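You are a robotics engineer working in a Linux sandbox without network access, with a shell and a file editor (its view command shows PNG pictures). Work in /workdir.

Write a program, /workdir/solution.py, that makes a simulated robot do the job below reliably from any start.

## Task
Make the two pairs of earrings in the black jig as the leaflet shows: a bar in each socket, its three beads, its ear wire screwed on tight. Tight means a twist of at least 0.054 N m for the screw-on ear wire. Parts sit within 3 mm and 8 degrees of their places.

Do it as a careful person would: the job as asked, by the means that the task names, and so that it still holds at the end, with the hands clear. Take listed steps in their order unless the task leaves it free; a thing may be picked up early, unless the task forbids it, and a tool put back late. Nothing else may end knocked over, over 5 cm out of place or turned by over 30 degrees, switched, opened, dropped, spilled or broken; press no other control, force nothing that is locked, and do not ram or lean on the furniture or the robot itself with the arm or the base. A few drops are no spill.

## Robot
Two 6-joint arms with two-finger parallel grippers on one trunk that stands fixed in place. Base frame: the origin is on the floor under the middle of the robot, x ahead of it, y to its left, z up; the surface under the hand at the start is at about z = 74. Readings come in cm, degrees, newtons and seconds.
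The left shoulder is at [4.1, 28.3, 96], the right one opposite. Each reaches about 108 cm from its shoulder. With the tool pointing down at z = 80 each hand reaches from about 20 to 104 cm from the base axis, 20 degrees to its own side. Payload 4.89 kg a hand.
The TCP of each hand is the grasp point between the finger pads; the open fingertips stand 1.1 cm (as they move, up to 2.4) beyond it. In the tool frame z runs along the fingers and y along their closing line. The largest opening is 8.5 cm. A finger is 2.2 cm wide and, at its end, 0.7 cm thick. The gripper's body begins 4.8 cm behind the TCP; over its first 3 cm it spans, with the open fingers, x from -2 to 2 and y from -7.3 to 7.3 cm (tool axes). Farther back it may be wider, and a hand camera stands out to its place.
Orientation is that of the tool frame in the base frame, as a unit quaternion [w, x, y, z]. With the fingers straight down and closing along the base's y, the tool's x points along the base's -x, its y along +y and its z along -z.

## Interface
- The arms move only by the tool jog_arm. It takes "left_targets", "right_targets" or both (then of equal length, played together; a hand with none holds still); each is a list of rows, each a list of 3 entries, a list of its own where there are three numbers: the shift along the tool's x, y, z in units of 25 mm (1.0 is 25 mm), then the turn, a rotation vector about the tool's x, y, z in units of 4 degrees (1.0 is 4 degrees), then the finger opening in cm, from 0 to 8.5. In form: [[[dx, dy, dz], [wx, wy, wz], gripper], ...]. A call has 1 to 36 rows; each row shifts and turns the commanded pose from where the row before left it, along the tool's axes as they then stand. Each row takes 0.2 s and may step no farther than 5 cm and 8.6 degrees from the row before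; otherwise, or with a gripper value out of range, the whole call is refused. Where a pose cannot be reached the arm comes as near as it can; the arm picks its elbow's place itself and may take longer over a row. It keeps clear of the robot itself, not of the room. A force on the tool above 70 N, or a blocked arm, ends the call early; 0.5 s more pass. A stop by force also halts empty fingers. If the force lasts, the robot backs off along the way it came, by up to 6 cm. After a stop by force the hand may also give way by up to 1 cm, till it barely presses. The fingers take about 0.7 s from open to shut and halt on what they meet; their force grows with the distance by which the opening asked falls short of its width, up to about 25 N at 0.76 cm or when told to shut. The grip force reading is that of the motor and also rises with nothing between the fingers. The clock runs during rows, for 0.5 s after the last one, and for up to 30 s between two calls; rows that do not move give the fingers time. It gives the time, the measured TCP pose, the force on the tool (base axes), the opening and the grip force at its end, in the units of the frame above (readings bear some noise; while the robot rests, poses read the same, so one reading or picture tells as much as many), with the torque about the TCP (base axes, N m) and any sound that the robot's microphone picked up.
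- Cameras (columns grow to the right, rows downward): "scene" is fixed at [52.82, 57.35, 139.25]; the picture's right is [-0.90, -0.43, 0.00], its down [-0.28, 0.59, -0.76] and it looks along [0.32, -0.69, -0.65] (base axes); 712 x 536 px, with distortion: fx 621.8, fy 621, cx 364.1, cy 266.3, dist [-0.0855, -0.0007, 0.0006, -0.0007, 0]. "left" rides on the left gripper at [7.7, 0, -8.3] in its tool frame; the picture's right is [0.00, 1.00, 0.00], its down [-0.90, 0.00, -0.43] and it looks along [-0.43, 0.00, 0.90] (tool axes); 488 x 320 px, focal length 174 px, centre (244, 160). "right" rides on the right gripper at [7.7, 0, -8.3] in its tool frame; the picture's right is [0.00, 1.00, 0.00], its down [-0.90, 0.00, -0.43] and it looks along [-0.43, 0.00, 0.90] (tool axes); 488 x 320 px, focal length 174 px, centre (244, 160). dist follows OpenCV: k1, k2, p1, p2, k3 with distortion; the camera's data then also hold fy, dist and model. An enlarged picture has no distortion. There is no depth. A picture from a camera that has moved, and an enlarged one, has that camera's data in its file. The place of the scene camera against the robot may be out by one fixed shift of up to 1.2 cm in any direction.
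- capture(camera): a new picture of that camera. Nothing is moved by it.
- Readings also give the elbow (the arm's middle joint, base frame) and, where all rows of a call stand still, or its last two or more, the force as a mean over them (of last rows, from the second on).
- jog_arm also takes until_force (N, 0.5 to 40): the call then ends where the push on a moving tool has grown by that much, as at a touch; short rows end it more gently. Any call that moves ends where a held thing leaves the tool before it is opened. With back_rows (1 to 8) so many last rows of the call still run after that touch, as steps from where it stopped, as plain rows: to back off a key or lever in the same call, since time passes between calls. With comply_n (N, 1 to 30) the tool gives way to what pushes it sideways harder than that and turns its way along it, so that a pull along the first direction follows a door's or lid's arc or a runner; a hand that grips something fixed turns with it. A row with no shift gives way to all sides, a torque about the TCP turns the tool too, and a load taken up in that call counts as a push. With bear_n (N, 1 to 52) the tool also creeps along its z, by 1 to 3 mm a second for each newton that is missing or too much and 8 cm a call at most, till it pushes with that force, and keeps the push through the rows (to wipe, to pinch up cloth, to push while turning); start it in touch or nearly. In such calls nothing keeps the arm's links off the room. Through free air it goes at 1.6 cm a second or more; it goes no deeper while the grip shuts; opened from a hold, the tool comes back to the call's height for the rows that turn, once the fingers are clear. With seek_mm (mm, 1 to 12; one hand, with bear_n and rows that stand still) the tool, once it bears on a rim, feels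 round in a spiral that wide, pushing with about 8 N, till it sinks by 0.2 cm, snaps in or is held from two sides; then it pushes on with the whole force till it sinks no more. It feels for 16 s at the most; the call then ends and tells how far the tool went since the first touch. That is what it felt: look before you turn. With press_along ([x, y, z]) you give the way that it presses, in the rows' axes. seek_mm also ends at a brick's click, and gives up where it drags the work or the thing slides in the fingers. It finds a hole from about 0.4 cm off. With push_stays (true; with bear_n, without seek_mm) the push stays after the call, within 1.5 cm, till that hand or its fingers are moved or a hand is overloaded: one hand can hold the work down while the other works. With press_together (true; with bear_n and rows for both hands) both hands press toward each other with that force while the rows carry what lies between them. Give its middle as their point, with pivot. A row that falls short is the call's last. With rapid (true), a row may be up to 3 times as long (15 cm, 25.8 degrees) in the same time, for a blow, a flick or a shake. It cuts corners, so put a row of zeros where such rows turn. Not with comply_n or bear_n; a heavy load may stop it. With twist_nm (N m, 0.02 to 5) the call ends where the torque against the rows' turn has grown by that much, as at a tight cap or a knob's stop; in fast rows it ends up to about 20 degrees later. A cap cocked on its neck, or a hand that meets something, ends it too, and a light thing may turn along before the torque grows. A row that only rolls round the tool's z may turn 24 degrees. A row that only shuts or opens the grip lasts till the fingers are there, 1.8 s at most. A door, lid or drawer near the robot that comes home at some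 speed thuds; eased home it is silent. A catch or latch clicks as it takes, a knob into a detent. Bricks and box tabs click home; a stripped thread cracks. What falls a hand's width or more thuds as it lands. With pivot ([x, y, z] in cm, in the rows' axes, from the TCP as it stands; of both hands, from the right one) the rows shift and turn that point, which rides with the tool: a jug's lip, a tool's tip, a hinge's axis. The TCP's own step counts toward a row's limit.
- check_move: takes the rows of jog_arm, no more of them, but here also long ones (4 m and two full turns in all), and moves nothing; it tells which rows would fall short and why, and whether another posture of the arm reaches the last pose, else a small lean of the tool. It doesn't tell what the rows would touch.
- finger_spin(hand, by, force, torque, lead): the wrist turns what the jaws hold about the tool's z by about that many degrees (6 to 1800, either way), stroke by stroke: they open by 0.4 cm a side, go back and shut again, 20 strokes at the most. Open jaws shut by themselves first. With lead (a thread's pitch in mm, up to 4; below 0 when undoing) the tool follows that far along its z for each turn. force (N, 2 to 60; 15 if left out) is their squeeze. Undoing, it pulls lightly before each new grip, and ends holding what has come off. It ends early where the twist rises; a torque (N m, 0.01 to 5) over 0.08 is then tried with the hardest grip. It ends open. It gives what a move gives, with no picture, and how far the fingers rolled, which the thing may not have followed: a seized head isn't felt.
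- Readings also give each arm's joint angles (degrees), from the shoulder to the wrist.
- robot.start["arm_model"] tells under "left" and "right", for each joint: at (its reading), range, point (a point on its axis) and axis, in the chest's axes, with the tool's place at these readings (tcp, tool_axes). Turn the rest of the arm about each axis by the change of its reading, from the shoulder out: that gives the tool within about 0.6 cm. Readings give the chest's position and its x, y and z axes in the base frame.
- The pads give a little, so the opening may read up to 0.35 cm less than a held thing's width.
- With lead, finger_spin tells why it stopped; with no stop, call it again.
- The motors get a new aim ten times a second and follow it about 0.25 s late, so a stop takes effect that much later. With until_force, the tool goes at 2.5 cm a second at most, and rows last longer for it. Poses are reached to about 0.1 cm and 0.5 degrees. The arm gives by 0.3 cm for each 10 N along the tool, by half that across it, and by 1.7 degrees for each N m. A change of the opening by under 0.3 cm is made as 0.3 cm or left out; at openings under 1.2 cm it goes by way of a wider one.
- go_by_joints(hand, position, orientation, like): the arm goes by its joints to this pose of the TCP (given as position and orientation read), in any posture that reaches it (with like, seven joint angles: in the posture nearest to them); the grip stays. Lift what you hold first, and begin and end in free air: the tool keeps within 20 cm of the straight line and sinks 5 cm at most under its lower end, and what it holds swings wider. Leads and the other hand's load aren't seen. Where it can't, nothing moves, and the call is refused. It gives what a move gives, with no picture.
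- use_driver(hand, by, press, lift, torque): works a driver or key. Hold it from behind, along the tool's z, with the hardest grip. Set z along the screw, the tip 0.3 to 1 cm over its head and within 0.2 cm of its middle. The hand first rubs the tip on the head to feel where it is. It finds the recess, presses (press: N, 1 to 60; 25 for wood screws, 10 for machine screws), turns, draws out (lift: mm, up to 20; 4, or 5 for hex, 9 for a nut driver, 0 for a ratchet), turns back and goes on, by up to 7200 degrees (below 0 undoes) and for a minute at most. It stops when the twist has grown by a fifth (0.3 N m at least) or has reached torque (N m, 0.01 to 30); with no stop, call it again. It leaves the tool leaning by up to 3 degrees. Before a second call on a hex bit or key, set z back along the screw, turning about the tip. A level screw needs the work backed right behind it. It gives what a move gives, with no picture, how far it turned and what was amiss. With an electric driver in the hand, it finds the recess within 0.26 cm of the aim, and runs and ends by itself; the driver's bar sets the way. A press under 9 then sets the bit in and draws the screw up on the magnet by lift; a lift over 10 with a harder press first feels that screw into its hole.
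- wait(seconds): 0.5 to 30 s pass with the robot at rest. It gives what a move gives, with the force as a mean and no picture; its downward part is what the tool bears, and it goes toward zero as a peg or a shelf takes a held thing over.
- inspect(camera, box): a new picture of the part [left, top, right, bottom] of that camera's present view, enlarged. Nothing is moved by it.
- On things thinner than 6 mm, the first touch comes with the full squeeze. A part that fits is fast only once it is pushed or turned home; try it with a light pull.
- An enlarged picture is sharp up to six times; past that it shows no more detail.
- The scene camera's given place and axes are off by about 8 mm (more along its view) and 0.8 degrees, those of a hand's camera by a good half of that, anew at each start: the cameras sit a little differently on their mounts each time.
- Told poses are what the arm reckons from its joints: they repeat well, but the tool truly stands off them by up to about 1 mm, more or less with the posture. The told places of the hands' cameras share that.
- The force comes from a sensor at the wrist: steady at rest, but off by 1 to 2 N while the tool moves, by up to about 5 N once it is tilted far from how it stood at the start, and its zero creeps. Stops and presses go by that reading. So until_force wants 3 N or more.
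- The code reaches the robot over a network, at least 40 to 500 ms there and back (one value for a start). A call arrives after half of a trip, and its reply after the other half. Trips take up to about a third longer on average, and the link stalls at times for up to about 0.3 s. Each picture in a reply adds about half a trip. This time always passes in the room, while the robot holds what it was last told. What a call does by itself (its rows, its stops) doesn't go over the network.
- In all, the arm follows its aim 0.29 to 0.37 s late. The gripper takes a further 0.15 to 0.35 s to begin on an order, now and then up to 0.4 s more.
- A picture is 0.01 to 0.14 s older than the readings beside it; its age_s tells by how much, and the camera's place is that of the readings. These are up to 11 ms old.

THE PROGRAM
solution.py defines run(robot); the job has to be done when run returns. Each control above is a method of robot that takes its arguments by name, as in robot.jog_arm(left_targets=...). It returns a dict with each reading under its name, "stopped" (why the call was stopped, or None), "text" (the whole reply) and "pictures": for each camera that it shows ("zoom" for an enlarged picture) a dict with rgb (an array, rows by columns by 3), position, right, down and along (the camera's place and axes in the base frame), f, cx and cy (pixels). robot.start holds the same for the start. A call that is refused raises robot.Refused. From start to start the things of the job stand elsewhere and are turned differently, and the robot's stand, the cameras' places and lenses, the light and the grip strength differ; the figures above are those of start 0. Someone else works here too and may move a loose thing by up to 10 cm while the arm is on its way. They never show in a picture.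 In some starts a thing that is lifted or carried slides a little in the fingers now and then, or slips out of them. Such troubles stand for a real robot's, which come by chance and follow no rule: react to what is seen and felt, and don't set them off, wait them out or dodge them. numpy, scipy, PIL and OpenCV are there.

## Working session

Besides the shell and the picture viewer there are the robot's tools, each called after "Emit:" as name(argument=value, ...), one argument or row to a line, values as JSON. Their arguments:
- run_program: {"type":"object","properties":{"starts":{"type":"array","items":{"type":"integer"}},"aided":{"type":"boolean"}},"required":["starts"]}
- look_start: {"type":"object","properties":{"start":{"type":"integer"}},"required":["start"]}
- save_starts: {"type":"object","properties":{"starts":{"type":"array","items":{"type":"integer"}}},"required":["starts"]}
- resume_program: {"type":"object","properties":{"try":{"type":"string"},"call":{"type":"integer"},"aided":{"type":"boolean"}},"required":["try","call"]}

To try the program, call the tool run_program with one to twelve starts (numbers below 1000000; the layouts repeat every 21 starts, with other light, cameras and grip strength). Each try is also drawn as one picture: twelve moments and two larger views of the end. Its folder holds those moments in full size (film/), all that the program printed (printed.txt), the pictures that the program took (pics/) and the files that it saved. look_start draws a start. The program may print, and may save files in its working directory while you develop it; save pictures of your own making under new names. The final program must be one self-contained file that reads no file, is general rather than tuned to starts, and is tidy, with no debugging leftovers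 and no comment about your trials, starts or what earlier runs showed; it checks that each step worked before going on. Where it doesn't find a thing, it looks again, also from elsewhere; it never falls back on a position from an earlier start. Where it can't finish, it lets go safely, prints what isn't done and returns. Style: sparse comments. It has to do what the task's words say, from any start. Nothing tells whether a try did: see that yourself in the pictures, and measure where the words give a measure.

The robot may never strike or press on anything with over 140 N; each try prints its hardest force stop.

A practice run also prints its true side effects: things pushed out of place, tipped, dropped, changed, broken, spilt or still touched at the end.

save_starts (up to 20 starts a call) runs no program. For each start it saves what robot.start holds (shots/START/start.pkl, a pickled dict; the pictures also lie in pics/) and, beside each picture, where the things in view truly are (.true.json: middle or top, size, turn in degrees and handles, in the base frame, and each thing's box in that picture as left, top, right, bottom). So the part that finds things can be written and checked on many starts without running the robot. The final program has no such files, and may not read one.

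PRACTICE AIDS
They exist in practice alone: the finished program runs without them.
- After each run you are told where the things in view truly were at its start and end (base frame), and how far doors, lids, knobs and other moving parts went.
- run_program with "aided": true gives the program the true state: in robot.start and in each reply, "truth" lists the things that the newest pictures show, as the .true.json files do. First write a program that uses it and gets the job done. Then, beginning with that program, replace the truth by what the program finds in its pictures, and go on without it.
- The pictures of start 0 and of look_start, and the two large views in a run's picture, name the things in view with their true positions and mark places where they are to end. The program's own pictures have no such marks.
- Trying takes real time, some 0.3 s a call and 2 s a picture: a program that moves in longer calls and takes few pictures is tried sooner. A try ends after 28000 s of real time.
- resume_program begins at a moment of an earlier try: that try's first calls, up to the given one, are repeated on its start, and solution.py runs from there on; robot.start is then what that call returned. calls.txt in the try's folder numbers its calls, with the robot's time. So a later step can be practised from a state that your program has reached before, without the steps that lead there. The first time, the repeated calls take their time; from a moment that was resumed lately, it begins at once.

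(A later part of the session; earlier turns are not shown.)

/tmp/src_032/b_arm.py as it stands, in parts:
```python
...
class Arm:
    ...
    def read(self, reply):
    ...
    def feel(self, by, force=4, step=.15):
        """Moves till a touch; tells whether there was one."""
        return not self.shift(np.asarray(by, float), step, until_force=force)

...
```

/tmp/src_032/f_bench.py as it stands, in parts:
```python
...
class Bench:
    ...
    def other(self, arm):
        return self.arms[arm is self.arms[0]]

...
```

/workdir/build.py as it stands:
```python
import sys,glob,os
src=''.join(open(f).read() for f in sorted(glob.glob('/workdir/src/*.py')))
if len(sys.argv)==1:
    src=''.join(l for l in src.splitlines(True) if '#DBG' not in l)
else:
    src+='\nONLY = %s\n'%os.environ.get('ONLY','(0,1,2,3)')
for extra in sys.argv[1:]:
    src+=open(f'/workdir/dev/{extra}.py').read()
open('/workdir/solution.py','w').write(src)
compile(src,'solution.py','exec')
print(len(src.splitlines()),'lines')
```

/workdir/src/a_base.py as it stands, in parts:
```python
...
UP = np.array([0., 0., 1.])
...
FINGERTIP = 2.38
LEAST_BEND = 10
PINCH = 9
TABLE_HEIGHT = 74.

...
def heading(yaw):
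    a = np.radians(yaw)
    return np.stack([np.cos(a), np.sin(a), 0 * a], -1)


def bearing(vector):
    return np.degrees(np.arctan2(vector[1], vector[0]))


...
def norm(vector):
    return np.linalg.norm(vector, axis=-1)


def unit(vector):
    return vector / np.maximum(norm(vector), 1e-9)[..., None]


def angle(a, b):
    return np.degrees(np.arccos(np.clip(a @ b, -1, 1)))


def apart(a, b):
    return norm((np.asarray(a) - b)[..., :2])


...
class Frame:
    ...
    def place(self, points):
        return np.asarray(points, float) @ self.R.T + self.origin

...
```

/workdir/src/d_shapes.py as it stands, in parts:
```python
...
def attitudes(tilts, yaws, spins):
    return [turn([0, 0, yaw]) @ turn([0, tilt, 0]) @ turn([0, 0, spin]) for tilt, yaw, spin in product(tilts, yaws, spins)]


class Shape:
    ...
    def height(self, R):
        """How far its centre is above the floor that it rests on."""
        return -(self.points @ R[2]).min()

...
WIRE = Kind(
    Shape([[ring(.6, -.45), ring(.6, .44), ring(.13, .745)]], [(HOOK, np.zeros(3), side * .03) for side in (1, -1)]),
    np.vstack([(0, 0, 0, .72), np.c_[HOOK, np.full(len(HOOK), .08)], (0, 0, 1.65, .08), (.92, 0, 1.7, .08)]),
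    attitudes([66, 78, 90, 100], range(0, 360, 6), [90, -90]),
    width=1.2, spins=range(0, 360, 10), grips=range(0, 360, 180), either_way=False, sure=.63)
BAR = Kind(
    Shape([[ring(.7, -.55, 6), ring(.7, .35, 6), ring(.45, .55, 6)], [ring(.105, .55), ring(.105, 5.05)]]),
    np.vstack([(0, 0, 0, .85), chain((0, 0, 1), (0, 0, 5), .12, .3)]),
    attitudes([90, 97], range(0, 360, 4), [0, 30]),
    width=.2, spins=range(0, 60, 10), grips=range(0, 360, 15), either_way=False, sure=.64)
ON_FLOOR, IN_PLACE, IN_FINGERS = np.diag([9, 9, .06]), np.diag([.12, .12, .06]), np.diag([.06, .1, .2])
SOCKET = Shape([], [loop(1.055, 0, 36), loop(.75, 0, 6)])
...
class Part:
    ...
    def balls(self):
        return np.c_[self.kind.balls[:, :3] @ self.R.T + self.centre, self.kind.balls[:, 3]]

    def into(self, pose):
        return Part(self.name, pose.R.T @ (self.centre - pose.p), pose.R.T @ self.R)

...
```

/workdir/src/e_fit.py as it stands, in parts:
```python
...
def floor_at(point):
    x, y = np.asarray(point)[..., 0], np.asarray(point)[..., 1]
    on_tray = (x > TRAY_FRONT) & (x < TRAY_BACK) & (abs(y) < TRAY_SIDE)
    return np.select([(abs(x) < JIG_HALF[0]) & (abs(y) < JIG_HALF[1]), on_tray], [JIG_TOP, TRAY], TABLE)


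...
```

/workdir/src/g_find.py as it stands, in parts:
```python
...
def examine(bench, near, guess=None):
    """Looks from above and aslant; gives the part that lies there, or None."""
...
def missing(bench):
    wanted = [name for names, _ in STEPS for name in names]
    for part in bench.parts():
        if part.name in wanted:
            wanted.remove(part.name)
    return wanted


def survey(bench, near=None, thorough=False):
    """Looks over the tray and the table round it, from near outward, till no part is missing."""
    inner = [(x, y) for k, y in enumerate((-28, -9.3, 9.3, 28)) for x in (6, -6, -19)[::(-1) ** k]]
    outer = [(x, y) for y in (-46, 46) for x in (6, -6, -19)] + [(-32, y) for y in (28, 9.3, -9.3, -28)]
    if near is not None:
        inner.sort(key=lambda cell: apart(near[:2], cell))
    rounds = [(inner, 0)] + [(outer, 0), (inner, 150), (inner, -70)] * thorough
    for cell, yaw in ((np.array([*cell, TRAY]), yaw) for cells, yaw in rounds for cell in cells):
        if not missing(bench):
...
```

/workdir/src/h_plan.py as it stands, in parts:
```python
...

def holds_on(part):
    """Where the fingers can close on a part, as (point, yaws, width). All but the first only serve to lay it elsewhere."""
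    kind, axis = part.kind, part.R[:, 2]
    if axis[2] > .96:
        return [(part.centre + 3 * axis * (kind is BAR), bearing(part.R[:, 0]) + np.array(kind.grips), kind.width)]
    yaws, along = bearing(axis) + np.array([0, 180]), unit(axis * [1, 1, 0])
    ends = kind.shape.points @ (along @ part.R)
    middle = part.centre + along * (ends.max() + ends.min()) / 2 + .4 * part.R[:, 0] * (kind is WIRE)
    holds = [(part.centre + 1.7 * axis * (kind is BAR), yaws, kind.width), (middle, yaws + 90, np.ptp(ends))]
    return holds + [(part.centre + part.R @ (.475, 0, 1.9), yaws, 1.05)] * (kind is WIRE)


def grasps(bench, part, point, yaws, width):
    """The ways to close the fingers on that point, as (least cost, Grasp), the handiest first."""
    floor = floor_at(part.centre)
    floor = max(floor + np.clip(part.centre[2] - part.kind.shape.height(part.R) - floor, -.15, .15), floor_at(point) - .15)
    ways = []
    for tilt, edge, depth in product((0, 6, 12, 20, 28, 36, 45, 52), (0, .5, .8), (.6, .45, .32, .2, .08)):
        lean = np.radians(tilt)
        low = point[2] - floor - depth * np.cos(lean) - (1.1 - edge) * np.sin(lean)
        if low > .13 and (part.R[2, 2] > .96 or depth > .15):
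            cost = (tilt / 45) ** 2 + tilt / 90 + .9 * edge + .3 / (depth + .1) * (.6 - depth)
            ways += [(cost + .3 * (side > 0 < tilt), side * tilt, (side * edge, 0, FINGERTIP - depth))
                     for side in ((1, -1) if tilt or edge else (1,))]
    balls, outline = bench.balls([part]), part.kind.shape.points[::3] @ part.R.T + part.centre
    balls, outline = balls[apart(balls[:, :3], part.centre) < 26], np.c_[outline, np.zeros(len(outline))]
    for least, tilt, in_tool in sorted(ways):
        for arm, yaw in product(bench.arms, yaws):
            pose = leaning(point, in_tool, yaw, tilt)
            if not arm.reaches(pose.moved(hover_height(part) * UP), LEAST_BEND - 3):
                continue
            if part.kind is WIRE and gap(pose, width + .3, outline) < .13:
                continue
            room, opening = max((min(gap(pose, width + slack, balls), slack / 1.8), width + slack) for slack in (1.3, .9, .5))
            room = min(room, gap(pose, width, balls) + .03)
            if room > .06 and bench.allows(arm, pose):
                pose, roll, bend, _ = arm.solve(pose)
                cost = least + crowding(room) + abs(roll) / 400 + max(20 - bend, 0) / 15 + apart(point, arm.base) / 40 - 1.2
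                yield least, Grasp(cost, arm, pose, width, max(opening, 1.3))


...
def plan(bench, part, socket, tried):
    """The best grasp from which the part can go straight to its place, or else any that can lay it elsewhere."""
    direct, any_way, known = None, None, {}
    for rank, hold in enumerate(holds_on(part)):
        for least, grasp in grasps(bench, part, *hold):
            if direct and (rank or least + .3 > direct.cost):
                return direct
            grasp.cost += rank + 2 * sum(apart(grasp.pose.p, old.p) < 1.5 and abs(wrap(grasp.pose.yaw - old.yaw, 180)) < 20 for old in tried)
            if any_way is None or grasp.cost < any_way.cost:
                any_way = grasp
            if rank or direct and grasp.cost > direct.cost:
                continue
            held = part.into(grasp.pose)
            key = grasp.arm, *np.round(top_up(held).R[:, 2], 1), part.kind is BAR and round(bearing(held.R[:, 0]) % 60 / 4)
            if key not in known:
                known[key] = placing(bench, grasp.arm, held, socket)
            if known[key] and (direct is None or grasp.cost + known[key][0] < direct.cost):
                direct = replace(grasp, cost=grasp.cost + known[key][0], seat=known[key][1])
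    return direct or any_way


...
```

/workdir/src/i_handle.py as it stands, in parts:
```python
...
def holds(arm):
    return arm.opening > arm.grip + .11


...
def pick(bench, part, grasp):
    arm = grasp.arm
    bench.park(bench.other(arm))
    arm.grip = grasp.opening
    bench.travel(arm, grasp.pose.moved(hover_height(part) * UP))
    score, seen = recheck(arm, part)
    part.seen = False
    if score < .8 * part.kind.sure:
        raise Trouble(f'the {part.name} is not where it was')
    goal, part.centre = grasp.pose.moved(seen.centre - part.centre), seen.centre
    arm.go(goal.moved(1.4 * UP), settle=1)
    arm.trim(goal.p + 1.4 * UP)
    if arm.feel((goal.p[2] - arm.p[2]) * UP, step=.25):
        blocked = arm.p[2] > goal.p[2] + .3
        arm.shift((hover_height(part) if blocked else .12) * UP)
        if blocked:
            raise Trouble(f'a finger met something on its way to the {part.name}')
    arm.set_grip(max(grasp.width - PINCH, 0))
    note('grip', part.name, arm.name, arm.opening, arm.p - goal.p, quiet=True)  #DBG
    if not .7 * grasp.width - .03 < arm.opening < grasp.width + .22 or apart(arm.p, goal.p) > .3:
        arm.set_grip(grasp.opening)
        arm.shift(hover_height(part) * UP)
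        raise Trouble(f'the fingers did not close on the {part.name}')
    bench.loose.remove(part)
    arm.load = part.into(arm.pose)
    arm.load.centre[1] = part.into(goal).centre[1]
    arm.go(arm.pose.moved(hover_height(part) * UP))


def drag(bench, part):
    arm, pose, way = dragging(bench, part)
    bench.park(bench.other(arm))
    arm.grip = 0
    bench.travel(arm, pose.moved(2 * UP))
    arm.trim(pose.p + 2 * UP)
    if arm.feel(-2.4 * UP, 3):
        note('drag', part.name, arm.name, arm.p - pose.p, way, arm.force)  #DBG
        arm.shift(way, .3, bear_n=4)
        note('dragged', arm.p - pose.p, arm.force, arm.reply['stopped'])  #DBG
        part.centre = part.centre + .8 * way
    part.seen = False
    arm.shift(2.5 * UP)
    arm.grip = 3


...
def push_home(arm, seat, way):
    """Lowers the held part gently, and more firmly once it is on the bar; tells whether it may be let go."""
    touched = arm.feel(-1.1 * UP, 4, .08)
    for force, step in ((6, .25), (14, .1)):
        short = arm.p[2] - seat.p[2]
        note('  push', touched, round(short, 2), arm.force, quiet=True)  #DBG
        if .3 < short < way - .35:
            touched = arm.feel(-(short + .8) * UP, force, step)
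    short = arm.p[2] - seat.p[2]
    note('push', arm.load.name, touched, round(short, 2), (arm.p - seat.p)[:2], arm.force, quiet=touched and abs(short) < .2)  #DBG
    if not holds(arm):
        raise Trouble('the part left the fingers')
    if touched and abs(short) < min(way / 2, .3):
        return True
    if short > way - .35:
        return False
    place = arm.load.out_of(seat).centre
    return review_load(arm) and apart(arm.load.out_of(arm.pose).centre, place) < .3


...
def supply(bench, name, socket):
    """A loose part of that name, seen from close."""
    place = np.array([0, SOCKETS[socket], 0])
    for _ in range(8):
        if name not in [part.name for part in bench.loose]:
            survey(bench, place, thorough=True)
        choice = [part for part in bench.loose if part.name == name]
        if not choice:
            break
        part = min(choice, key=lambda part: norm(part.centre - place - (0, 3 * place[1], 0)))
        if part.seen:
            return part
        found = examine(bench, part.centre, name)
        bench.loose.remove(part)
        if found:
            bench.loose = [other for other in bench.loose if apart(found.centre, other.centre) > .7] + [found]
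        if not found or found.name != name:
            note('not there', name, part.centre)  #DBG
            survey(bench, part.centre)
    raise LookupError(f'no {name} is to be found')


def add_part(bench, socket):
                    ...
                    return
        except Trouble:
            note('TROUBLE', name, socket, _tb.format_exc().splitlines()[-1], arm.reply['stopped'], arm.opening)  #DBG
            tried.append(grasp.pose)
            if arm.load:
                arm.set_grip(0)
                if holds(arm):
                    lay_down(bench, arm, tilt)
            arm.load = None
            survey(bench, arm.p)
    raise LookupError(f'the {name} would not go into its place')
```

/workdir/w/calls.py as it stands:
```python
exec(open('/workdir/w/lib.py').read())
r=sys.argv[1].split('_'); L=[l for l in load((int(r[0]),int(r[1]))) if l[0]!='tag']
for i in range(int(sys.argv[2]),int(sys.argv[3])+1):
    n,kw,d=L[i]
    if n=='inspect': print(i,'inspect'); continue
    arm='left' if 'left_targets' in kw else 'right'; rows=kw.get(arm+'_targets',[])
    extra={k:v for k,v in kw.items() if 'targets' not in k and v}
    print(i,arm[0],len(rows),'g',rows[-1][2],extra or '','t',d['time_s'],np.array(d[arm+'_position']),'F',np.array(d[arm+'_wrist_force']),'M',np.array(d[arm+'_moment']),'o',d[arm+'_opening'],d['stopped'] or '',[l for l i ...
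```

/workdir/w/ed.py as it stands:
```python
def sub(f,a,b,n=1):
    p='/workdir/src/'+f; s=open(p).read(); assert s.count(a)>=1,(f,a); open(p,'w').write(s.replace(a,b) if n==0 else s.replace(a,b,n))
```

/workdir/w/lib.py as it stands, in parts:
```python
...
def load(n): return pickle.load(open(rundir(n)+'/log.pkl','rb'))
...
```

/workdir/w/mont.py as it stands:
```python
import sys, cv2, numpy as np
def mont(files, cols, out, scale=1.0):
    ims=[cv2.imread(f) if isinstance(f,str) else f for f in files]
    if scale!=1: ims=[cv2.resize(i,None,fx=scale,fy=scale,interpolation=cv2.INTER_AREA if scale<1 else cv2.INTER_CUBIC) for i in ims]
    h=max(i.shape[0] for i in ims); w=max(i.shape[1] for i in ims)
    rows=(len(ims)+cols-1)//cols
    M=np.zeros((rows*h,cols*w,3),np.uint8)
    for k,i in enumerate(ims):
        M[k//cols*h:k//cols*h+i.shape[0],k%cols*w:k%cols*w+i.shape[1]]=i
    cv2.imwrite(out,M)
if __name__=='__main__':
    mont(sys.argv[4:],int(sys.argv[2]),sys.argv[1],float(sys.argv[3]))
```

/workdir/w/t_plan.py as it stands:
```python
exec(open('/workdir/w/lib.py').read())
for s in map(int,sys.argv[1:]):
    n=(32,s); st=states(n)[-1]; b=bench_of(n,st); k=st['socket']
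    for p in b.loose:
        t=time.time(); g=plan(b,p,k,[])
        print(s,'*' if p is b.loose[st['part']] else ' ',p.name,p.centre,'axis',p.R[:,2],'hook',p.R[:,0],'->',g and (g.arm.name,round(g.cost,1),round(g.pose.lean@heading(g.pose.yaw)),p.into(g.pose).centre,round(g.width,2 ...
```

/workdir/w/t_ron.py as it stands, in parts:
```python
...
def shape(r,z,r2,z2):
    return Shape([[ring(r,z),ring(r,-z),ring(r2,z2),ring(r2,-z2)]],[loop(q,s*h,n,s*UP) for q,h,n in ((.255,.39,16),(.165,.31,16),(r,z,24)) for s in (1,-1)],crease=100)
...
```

View /workdir/w/m1.png

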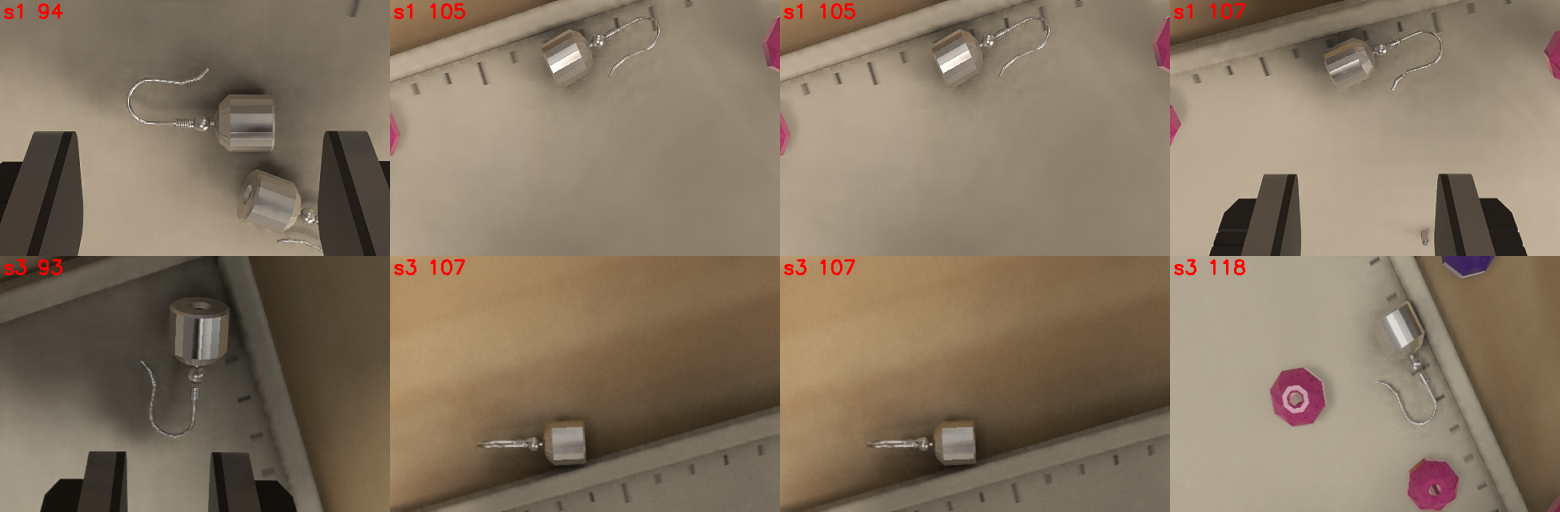

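```bash
cd /workdir; cat > w/t_pinch.py <<'E'
exec(open('/workdir/w/lib.py').read())
def things(d):
    T=d.get('truth') or []
    return T['things'] if isinstance(T,dict) else T
rows=[]
for f in glob.glob('/workdir/runs/033_*'):
    s=int(f.split('start')[1]); n=(33,s); i=-1; cal={}; L=load(n); re=None; fresh=False; pin=None
    for name,kw,d in L:
        if name!='tag':
            i+=1
            if name=='inspect': pic=(kw['camera'],d)
            elif name=='jog_arm': last=d
        elif 'origin' in kw: cal[d[1]]=Frame(kw['origin'],kw['yaw'])
        elif 'found' in kw: re=kw
        elif d[0]=='pinch': pin=d
        elif d[0]=='grip': fresh=True; grip=d
        elif d[0]=='held' and fresh:
            fresh=False; arm=pic[0]; J=cal[arm]; nm,c,R=re['part']
            w,x,y,z=last[arm+'_orientation']; Rt=Rotation.from_quat([x,y,z,w]).as_matrix(); p=np.array(last[arm+'_position'])
            T=[t for t in things(pic[1]) if norm(np.array(t['centre'])-J.place(c))<1.2]
            e,f=Rt.T@(J.place(c)-p),Rt.T@(J.place(re['found'][0])-p)
            tr=Rt.T@(np.array(T[0]['centre'])-p) if T else np.full(3,np.nan)
            rows.append((s,i,nm,pin[1],pin[2],e,f-e,tr-e,last[arm+'_opening'],last[arm+'_grip_force'],T and T[0]['tilt'],round(angle(re['found'][1][:,2],UP)),round(angle(R[:,2],UP))))
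for ron in (1,0):
  for P in (9,.5,.33):
    r=[x for x in rows if x[3]==P and (x[2]=='rondelle')==ron]
    A=lambda k:np.array([x[k] for x in r],float)
    print('ron' if ron else 'bead',P,len(r),'true mean',np.nanmean(A(7),0),'sd',np.nanstd(A(7),0),'found-true sd',np.nanstd(A(6)-A(7),0),'open',A(8).min(),A(8).max(),'F',A(9).min(),A(9).max())
    print('    z',np.sort(A(7)[:,2])); print('    tilt',[(x[10],x[11]) for x in r if x[12]<3 and (x[10] or x[11]>3)])
E
python3 w/t_pinch.py
```

```text
ron 9 18 true mean [-0.   -0.01 -0.11] sd [0.07 0.04 0.09] found-true sd [0.07 0.06 0.06] open 1.18 1.32 F 21.2 38.9
    z [-0.26 -0.25 -0.24 -0.22 -0.17 -0.16 -0.14 -0.13 -0.13 -0.11 -0.11 -0.08 -0.08 -0.07 -0.02  0.02  0.05  0.06]
    tilt [(11, 9), (4, 3), (10, 9), (5, 7), (1, 0), (2, 0), (4, 4), (5, 4), (14, 12), (8, 7), (7, 5), (9, 7)]
ron 0.5 12 true mean [-0.02 -0.03 -0.12] sd [0.05 0.05 0.08] found-true sd [0.05 0.06 0.05] open 1.15 1.32 F 10.8 23.8
    z [-0.28 -0.2  -0.19 -0.18 -0.16 -0.16 -0.09 -0.09 -0.06 -0.03 -0.03  0.01]
    tilt [(4, 2), (10, 8), (1, 2), (4, 0), (12, 11), (8, 7), (11, 10), (10, 9)]
ron 0.33 18 true mean [ 0.03 -0.01 -0.1 ] sd [0.06 0.03 0.1 ] found-true sd [0.06 0.05 0.07] open 1.16 1.32 F 5.5 16.2
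    z [-0.32 -0.23 -0.22 -0.19 -0.18 -0.18 -0.16 -0.13 -0.08 -0.07 -0.05 -0.04 -0.01 -0.01 -0.   -0.    0.    0.01]
    tilt [(11, 9), (5, 0), (1, 0), (9, 8), (3, 0), (4, 0), (7, 7), (1, 0), (5, 0), (7, 5), (1, 0)]
bead 9 18 true mean [ 0.01  0.   -0.07] sd [0.07 0.04 0.07] found-true sd [0.07 0.06 0.05] open 1.47 1.55 F 20.6 38.6
    z [-0.25 -0.18 -0.14 -0.12 -0.11 -0.11 -0.11 -0.09 -0.07 -0.06 -0.04 -0.03 -0.03 -0.02 -0.01 -0.    0.    0.02]
    tilt [(3, 0), (1, 0), (1, 0), (1, 0), (1, 0), (1, 0), (1, 0), (1, 0), (3, 0), (3, 0), (10, 9)]
bead 0.5 18 true mean [-0.02 -0.01 -0.04] sd [0.06 0.04 0.08] found-true sd [0.05 0.06 0.06] open 1.47 1.49 F 10.8 22.4
    z [-0.2  -0.14 -0.13 -0.11 -0.09 -0.09 -0.06 -0.06 -0.06 -0.05 -0.03 -0.02 -0.02  0.02  0.02  0.04  0.06  0.11]
    tilt [(4, 0), (1, 0), (1, 0), (3, 0), (2, 0), (1, 0), (1, 0), (2, 0), (1, 0), (7, 7), (2, 0)]
bead 0.33 12 true mean [-0.01 -0.01 -0.1 ] sd [0.05 0.05 0.07] found-true sd [0.05 0.06 0.04] open 1.47 1.49 F 6.7 14.1
    z [-0.22 -0.2  -0.14 -0.13 -0.13 -0.1  -0.08 -0.06 -0.05 -0.04 -0.03 -0.01]
    tilt [(3, 0), (2, 0), (1, 0), (1, 0), (1, 0), (1, 0), (3, 0), (2, 0), (1, 0), (3, 0)]
```

```bash
cd /workdir; python3 w/calls.py 33_1 93 99 | cut -c1-170; cat > w/t_feel.py <<'E'
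# until_force stops of a run: threshold, row, travelled, force before and after
exec(open('/workdir/w/lib.py').read())
import re as _re
for f in sorted(glob.glob(f'/workdir/runs/{int(sys.argv[1]):03d}_*')):
    s=int(f.split('start')[1]); C=[l for l in load((int(sys.argv[1]),s)) if l[0]!='tag']; last=None; n=0
    for i,(name,kw,d) in enumerate(C):
        if name!='jog_arm': continue
        a='left' if 'left_targets' in kw else 'right'; rows=kw[a+'_targets']
        if 'until_force' in kw and abs(norm(np.array(rows[0][0]))*2.5-.24)<.06 and len(rows)<8 and rows[0][2]>1:
            n+=1
            if d['stopped']: print(s,i,len(rows),d['stopped'][11:17],np.array(d[a+'_position'])-last[a+'_position'],round(norm(np.array(rows[0][0]))*2.5*len(rows),2),last[a+'_wrist_force'],d[a+'_wrist_force'])
        last=d
    print(s,'of',n)
E
python3 w/t_feel.py 33
```

```text
93 l 7 g 4.254433702591985 {'rapid': True} t 130.1 [70.29  2.01 80.08] F [-0.1 -0.1 -0.6] M [ 0.02 -0.01  0.01] o 4.29  
94 inspect
95 l 2 g 4.254433702591985  t 132.0 [70.33  1.94 78.87] F [ 0.9 -0.2 -0.4] M [0.03 0.14 0.02] o 4.29  
96 l 6 g 4.254433702591985 {'until_force': 4} t 134.2 [70.34  1.94 77.54] F [ 0.4 -0.5  0.2] M [0.07 0.06 0.01] o 4.29  
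97 l 1 g 0.0  t 136.1 [70.38  1.95 77.86] F [-0.8  0.7  8.1] M [0.02 0.01 0.  ] o 1.16  
98 l 1 g 4.254433702591985  t 138.3 [70.4   1.94 77.88] F [-0.1 -0.7  0.1] M [ 0.1  -0.01  0.  ] o 4.29  
99 l 2 g 4.254433702591985  t 139.7 [70.42  1.93 80.09] F [ 0.4 -0.4 -0.9] M [ 0.06  0.06 -0.02] o 4.29  
1 of 9
11 of 8
12 of 9
13 of 8
14 of 8
19 of 8
24 of 9
3 of 9
33 of 9
34 of 8
5 of 9
7 of 9
```

```bash
cd /workdir; cat > /tmp/e.py <<'E'
exec(open('/workdir/w/ed.py').read())
s=open('/workdir/src/h_plan.py').read()
a=s.index('def holds_on('); b=s.index('    balls, outline = bench.balls([part])')
new='''def holds_on(part):
    """Where the fingers can close on a part, as (point, yaws, width, how far off the pads' middle the point may be).

    All but the first only serve to lay it elsewhere."""
    kind, axis, both = part.kind, part.R[:, 2], np.array([0, 180])
    if axis[2] > .96:
        yield part.centre + 3 * axis * (kind is BAR), bearing(part.R[:, 0]) + np.array(kind.grips), kind.width, .8
        return
    yield part.centre + 1.7 * axis * (kind is BAR), bearing(axis) + both, kind.width, .8
    points = kind.shape.points @ part.R.T + part.centre
    for yaw in bearing(axis) + np.arange(42, 140, 12):
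        depths = points @ heading(yaw + 90)
        a, b = points[depths > depths.max() - .03].mean(0), points[depths < depths.min() + .03].mean(0)
        skew = abs((a - b) @ heading(yaw))
        if angle(unit(a - b), heading(yaw + 90)) < 24 and skew < 1.3:
            yield np.r_[(a + b)[:2] / 2, min(a[2], b[2]) - .12], yaw + both, np.ptp(depths), .92 - skew / 2
    if kind is WIRE:
        yield part.centre + part.R @ (.475, 0, 1.9) - .12 * UP, bearing(axis) + both, 1.05, .8


def grasps(bench, part, point, yaws, width, leeway):
    """The ways to close the fingers on that point, as (least cost, Grasp), the handiest first."""
    floor = floor_at(part.centre)
    floor = max(floor + np.clip(part.centre[2] - part.kind.shape.height(part.R) - floor, -.15, .15), floor_at(point) - .15)
    tip, ways = FINGERTIP - max(width - 1.3, 0) ** 2 / 30, []
    for tilt, edge, depth in product((0, 6, 12, 20, 28, 36, 45, 52), (0, .62 * leeway, leeway), (.6, .45, .32, .2, .08)):
        lean = np.radians(tilt)
        low = point[2] - floor - depth * np.cos(lean) - (1.1 - edge) * np.sin(lean)
        if low > .13 and (part.R[2, 2] > .96 or depth > .15 or width != part.kind.width):
            cost = (tilt / 45) ** 2 + tilt / 90 + .9 * edge + .3 / (depth + .1) * (.6 - depth)
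            ways += [(cost + .3 * (side > 0 < tilt), side * tilt, (side * edge, 0, tip - depth))
                     for side in ((1, -1) if tilt or edge else (1,))]
'''
open('/workdir/src/h_plan.py','w').write(s[:a]+new+s[b:])
sub('h_plan.py',"""            if direct and (rank or least + .3 > direct.cost):
                return direct
            grasp.cost += rank + 2""","""            if direct and (rank or least + .3 > direct.cost):
                return direct
            if rank and any_way and least > any_way.cost:
                break
            grasp.cost += bool(rank) + 2 * (.3 < grasp.width < 1.1)
            grasp.cost += 2""")
sub('a_base.py',"\nPINCH = 9","")
sub('i_handle.py',"max(grasp.width - PINCH, 0)","0")
sub('i_handle.py',"arm.opening > arm.grip + .11","arm.opening > .55 * arm.load.kind.width")
sub('i_handle.py',"    arm.load.centre[1] = part.into(goal).centre[1]\n","    arm.load.centre[1] = part.into(goal).centre[1]\n    arm.load.centre[2] -= .1 * part.kind.either_way\n")
sub('d_shapes.py',"np.diag([.06, .1, .2])","np.diag([.045, .1, .13])")
sub('d_shapes.py',"attitudes([66, 78, 90, 100], range(0, 360, 6), [90, -90]),","attitudes([66, 78, 90, 100], range(0, 360, 6), [80, -80]) + attitudes([90], range(0, 360, 6), range(120, 241, 30)),")
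E
python3 /tmp/e.py; python3 w/t_plan.py 1 3 12 13 14 | sed 's/np.float64//g' | grep -v True;  (python3 w/t_rand.py wire 0 150 > /tmp/o1 &  python3 w/t_rand.py rondelle 0 100 > /tmp/o2; wait); cut -c1-70 /tmp/o1 /tmp/o2
```

```text
1 * wire [-15.62  17.44  -1.11] axis [-0.27  0.96  0.04] hook [ 0.93  0.27 -0.25] -> ('left', (3.8), 0, array([ 0.48, -1.  ,  1.89]), (3.13), (4.03), False) 0.9
1   wire [-13.57   3.3   -1.14] axis [ 0.18 -0.98 -0.02] hook [-0.98 -0.18 -0.11] -> ('right', (2.2), 0, array([-0.63,  0.9 ,  1.89]), (2.93), (4.23), False) 0.9
3   wire [-16.   -25.19  -1.2 ] axis [ 0.33  0.95 -0.02] hook [ 0.95 -0.33  0.  ] -> ('right', (5.9), 0, array([2.4 , 0.47, 2.02]), 1.05, 1.55, False) 0.6
3   wire [-18.95  18.96  -1.92] axis [-0.15 -0.99  0.03] hook [-0.96  0.14 -0.26] -> ('left', (1.7), 0, array([-0.67,  0.9 ,  1.81]), (2.93), (4.23), False) 0.8
3 * wire [-16.32   3.7   -1.17] axis [0.   1.   0.03] hook [ 0.98  0.   -0.17] -> ('right', (4.0), 0, array([ 0.9 , -1.02,  1.85]), (2.98), (3.88), False) 1.2
12   wire [ -9.32 -11.84  -1.1 ] axis [-0.05 -1.   -0.01] hook [-1.    0.05  0.07] -> ('right', (1.5), 0, array([-0.5 , -0.  ,  1.93]), 1.2, 2.5, False) 0.8
12 * wire [ 7.37 28.11 -1.93] axis [-0.68  0.73  0.03] hook [ 0.7   0.66 -0.27] -> ('right', (2.4), 0, array([-1.26,  0.75,  1.84]), (2.8), (3.7), False) 0.9
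13   wire [-18.29  -5.96  -1.95] axis [ 0.38 -0.92  0.01] hook [-0.9  -0.37 -0.21] -> ('right', (4.2), 0, array([-0.46,  0.94,  1.83]), (3.17), (3.67), False) 0.7
13 * wire [-18.45   7.55  -1.8 ] axis [0.71 0.51 0.48] hook [ 0.53 -0.84  0.12] -> ('left', (3.1), 0, array([-0.19, -0.74,  1.71]), (2.92), (4.22), False) 2.7
14 * wire [-15.53 -17.42  -1.11] axis [-0.02 -1.    0.  ] hook [-1.    0.02 -0.07] -> ('right', (2.6), 0, array([0.45, 1.03, 1.93]), (2.95), (4.25), False) 0.8
2 [ 8.71 25.54 -1.08] [ 0.38 -0.92  0.  ] [ 0.89  0.37 -0.26] ('left',
4 [-18.37 -19.72  -1.88] [-0.04 -1.    0.  ] [ 0.97 -0.04 -0.26] ('rig
4 [ -6.21 -27.88  -1.88] [ 0.7  -0.72  0.  ] [ 0.69  0.67 -0.26] None
2 [ 9.48 27.7  -1.88] [0.35 0.93 0.  ] [ 0.9  -0.34 -0.26] ('left', 0,
4 [ -3.58 -25.11  -1.08] [0.98 0.21 0.  ] [ 0.2  -0.94 -0.26] None
0 [ 9.84 17.23 -1.08] [-0.81 -0.58  0.  ] [ 0.56 -0.79 -0.26] ('left',
4 [  5.94 -24.95  -1.08] [-1.   -0.01  0.  ] [ 0.01 -0.97 -0.26] None
3 [ 9.74  1.92 -1.08] [ 0.12 -0.99  0.  ] [-0.96 -0.11 -0.26] ('right'
wire [ 8 68 74]
2 [-15.3  -25.54  -1.29] [0. 0. 1.] [-0.95 -0.33  0.  ] ('right', 0, a
3 [  9.94 -25.27  -1.29] [0. 0. 1.] [-0.86  0.51  0.  ] ('right', 0, a
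0 [ 9.89 -4.57 -1.07] [0.95 0.33 0.  ] [ 0.  0. -1.] ('right', 0, arra
4 [-18.17  -0.56  -1.87] [-0.36 -0.93  0.  ] [-0. -0. -1.] ('right', -
4 [ 9.99 10.02 -1.07] [0.97 0.25 0.  ] [ 0.  0. -1.] ('right', -30, ar
4 [  9.87 -21.53  -1.29] [0. 0. 1.] [ 0.98 -0.18  0.  ] None
1 [  1.42 -27.29  -1.87] [0.13 0.99 0.  ] [ 0.  0. -1.] ('right', -90,
rondelle [ 7 17 76]
```

```bash
cd /workdir; cat > /tmp/a.py <<'E'
exec(open('/workdir/w/lib.py').read())
v=[]
for f in glob.glob('/workdir/runs/033_*'):
    s=int(f.split('start')[1])
    for name,kw,d in load((33,s)):
        if name=='jog_arm':
            a='left' if 'left_targets' in kw else 'right'
            if d[a+'_opening']<.15: v.append(d[a+'_opening'])
print(np.unique(v,return_counts=True))
E
python3 /tmp/a.py
```

```text
(array([0.  , 0.07]), array([111,   1]))
```

```bash
cd /workdir; for f in runs/032_*/notes.txt; do awk -v f=$f '/^[0-9]+   push/{n++; s[n]=$3" "$4} /^[0-9]+ push/{ if (s[1] ~ /True/ && $3!="bar" && $3!="wire" || $5>.2 || $5<-.25 || $4!="True") print substr(f,10,7), $1,$3, s[1], "|", s[2], "|", $4,$5; n=0}' $f; done; cat runs/032_*/notes.txt | awk '/^[0-9]+ push/{print $3, $5}' | sort -k1,1 -k2,2n | awk '{a[$1]=a[$1]" "$2} END{for(k in a) print k, a[k]}' | sed 's/0\./\./g'
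```

```text
start10 223 pink False 3.7 | True -0.29 | True -0.29
start10 317 rondelle False 1.99 | True -0.26 | True -0.26
start11 327 pink True 2.05 | True 2.05 | True 2.05
start12 114 bar True 0.23 | True 0.23 | True 0.23
start12 178 bar True 0.22 | True 0.22 | True 0.22
start13 126 bar True 0.22 | True 0.22 | True 0.22
start13 262 rondelle False 2.04 | True -0.3 | True -0.3
start13 314 rondelle True 2.6 | True 2.6 | True 2.6
start13 321 rondelle False 2.04 | True -0.33 | True -0.33
start14 168 bar True 0.26 | True 0.26 | True 0.26
start19 467 teal False 1.28 | True -0.29 | True -0.29
start2/ 105 bar True 0.29 | True 0.29 | True 0.29
start2/ 303 rondelle True 2.33 | True 2.32 | False -0.57
start3/ 332 rondelle True 2.61 | True 2.61 | True 2.61
start3/ 337 rondelle True 2.63 | True 2.63 | True 2.63
start3/ 342 rondelle True 2.63 | True 2.63 | True 2.63
start5/ 166 bar True 0.25 | True 0.25 | True 0.25
start5/ 333 rondelle True 2.74 | True 2.74 | True 2.74
start7/ 126 bar True 0.31 | True 0.31 | True 0.31
start7/ 282 rondelle True 2.68 | True 2.68 | True 2.68
purple  -.18 -.15 -.14 -.14 -.14 -.14 -.14 -.12 -.11 -.1 -.08 -.07 -.06 -.05 -.04 -.04 -.03 -.02 -.01 .0 .01 .02
pink  -.29 -.23 -.22 -.2 -.2 -.2 -.18 -.17 -.16 -.15 -.15 -.15 -.14 -.14 -.13 -.12 -.12 -.11 -.1 -.1 -.1 -.1 -.1 -.1 -.09 -.09 -.09 -.09 -.08 -.08 -.08 -.08 -.07 -.07 -.06 -.06 -.05 -.05 -.04 -.04 -.03 -.0 2.05
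wire  .04 .06 .08 .08 .09 .1 .1 .1 .11 .11 .12 .12 .13 .14
teal  -.29 -.16 -.14 -.13 -.12 -.12 -.1 -.1 -.09 -.08 -.08 -.07 -.06 -.06 -.05 -.04 -.03 -.01 .0 .0
rondelle  -.57 -.33 -.3 -.26 -.25 -.25 -.23 -.21 -.21 -.21 -.21 -.2 -.2 -.16 -.16 -.15 -.15 -.15 -.14 -.14 -.13 -.13 -.12 -.12 -.11 -.1 -.1 -.1 -.1 -.1 -.07 -.07 -.07 -.05 -.05 -.05 -.04 -.03 -.02 -.02 -.02 -.01 -.0 .06 2.6 2.61 2.63 2.63 2.68 2.74
bar  -.04 -.04 -.04 -.04 -.03 -.03 -.03 -.03 -.02 -.02 -.02 -.02 -.02 -.01 -.01 -.01 -.01 -.01 -.0 -.0 -.0 .0 .0 .01 .01 .01 .01 .01 .01 .01 .02 .02 .02 .02 .03 .03 .04 .04 .05 .06 .09 .12 .18 .2 .22 .22 .23 .25 .26 .29 .31
```

```bash
cd /workdir; cat > /tmp/e.py <<'E'
exec(open('/workdir/w/ed.py').read())
sub('h_plan.py',"min(a[2], b[2]) - .12]","min(a[2], b[2])]")
sub('h_plan.py',"(.475, 0, 1.9) - .12 * UP","(.475, 0, 1.9)")
sub('h_plan.py'," or width != part.kind.width","")
sub('h_plan.py',"""            grasp.cost += bool(rank) + 2 * (.3 < grasp.width < 1.1)
            grasp.cost += 2""","""            grasp.cost += bool(rank) + 2 * (part.kind is WIRE and grasp.width < WIRE.width)
            grasp.cost += 2""")
sub('i_handle.py',"arm.opening > .55 * arm.load.kind.width","arm.opening > .03")
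sub('i_handle.py',"    if not .7 * grasp.width - .03 < arm.opening < grasp.width + .22 or","    least = .7 * grasp.width - .03 if grasp.seat else .03\n    if not least < arm.opening < grasp.width + .22 or")
sub('i_handle.py',"part.centre + .8 * way","part.centre + way / 2")
sub('i_handle.py',"""    touched = arm.feel(-1.1 * UP, 4, .08)
    for force, step in ((6, .25), (14, .1)):""","""    touched, entered = arm.feel(-1.1 * UP, 4, .08), way - (.7 if way > 1 else .35)
    for force, step in ((6, .25), (10, .1)):""")
sub('i_handle.py',"if .3 < short < way - .35:","if short > .3 and (short < entered or not touched):")
sub('i_handle.py',"    if short > way - .35:\n","    if short > entered:\n")
sub('i_handle.py',"""            arm.load = None
            survey(bench, arm.p)
""","""            arm.load, hand = None, arm.p
            if name in missing(bench):
                register(bench, examine(bench, part.centre, name))
            survey(bench, hand)
""")
sub('i_handle.py',"""        if found:
            bench.loose = [other for other in bench.loose if apart(found.centre, other.centre) > .7] + [found]
""","""        register(bench, found)
""")
sub('g_find.py',"def survey(",'''def register(bench, part):
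    if part:
        bench.loose = [other for other in bench.loose if apart(part.centre, other.centre) > .7] + [part]


def survey(''')
E
python3 /tmp/e.py; sed -n '/^def pick/,/^def drag/p;/^def add_part/,$p' src/i_handle.py
```

```text
def pick(bench, part, grasp):
    arm = grasp.arm
    bench.park(bench.other(arm))
    arm.grip = grasp.opening
    bench.travel(arm, grasp.pose.moved(hover_height(part) * UP))
    score, seen = recheck(arm, part)
    part.seen = False
    if score < .8 * part.kind.sure:
        raise Trouble(f'the {part.name} is not where it was')
    goal, part.centre = grasp.pose.moved(seen.centre - part.centre), seen.centre
    arm.go(goal.moved(1.4 * UP), settle=1)
    arm.trim(goal.p + 1.4 * UP)
    if arm.feel((goal.p[2] - arm.p[2]) * UP, step=.25):
        blocked = arm.p[2] > goal.p[2] + .3
        arm.shift((hover_height(part) if blocked else .12) * UP)
        if blocked:
            raise Trouble(f'a finger met something on its way to the {part.name}')
    arm.set_grip(0)
    note('grip', part.name, arm.name, arm.opening, arm.p - goal.p, quiet=True)  #DBG
    least = .7 * grasp.width - .03 if grasp.seat else .03
    if not least < arm.opening < grasp.width + .22 or apart(arm.p, goal.p) > .3:
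        arm.set_grip(grasp.opening)
        arm.shift(hover_height(part) * UP)
        raise Trouble(f'the fingers did not close on the {part.name}')
    bench.loose.remove(part)
    arm.load = part.into(arm.pose)
    arm.load.centre[1] = part.into(goal).centre[1]
    arm.load.centre[2] -= .1 * part.kind.either_way
    arm.go(arm.pose.moved(hover_height(part) * UP))


def drag(bench, part):
def add_part(bench, socket):
    name, tried = STEPS[len(bench.stacks[socket])][0][socket], []
    for _ in range(8):
        part = supply(bench, name, socket)
        grasp = plan(bench, part, socket, tried)
        if grasp is None:
            drag(bench, part)
            continue
        arm, tilt = grasp.arm, grasp.pose.lean @ heading(grasp.pose.yaw)
        note('plan', name, socket, arm.name, part.centre, f'lies {angle(part.R[:, 2], UP):.0f} tilt {tilt:.0f}', part.into(grasp.pose).centre, grasp.opening, f'{grasp.cost:.1f}', grasp.seat and (round(grasp.seat.yaw), round(norm(grasp.seat.lean))), 't', arm.reply['time_s'], quiet=bool(grasp.seat))  #DBG
        try:
            pick(bench, part, grasp)
            if grasp.seat and insert(bench, arm, socket, grasp.seat):
                if confirm(bench, arm, socket):
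                    return
                raise Trouble(f'the {name} did not stay in its place')
            note('LAY DOWN', name, socket)  #DBG
            lay_down(bench, arm, tilt)
            if bench.in_doubt:
                relocate(bench)
                bench.in_doubt = False
                if bench.stacks[socket] and not confirm(bench, arm, socket):
                    return
        except Trouble:
            note('TROUBLE', name, socket, _tb.format_exc().splitlines()[-1], arm.reply['stopped'], arm.opening)  #DBG
            tried.append(grasp.pose)
            if arm.load:
                arm.set_grip(0)
                if holds(arm):
                    lay_down(bench, arm, tilt)
            arm.load, hand = None, arm.p
            if name in missing(bench):
                register(bench, examine(bench, part.centre, name))
            survey(bench, hand)
    raise LookupError(f'the {name} would not go into its place')
```

```bash
cd /workdir; python3 build.py wrap
```

```text
1492 lines
```

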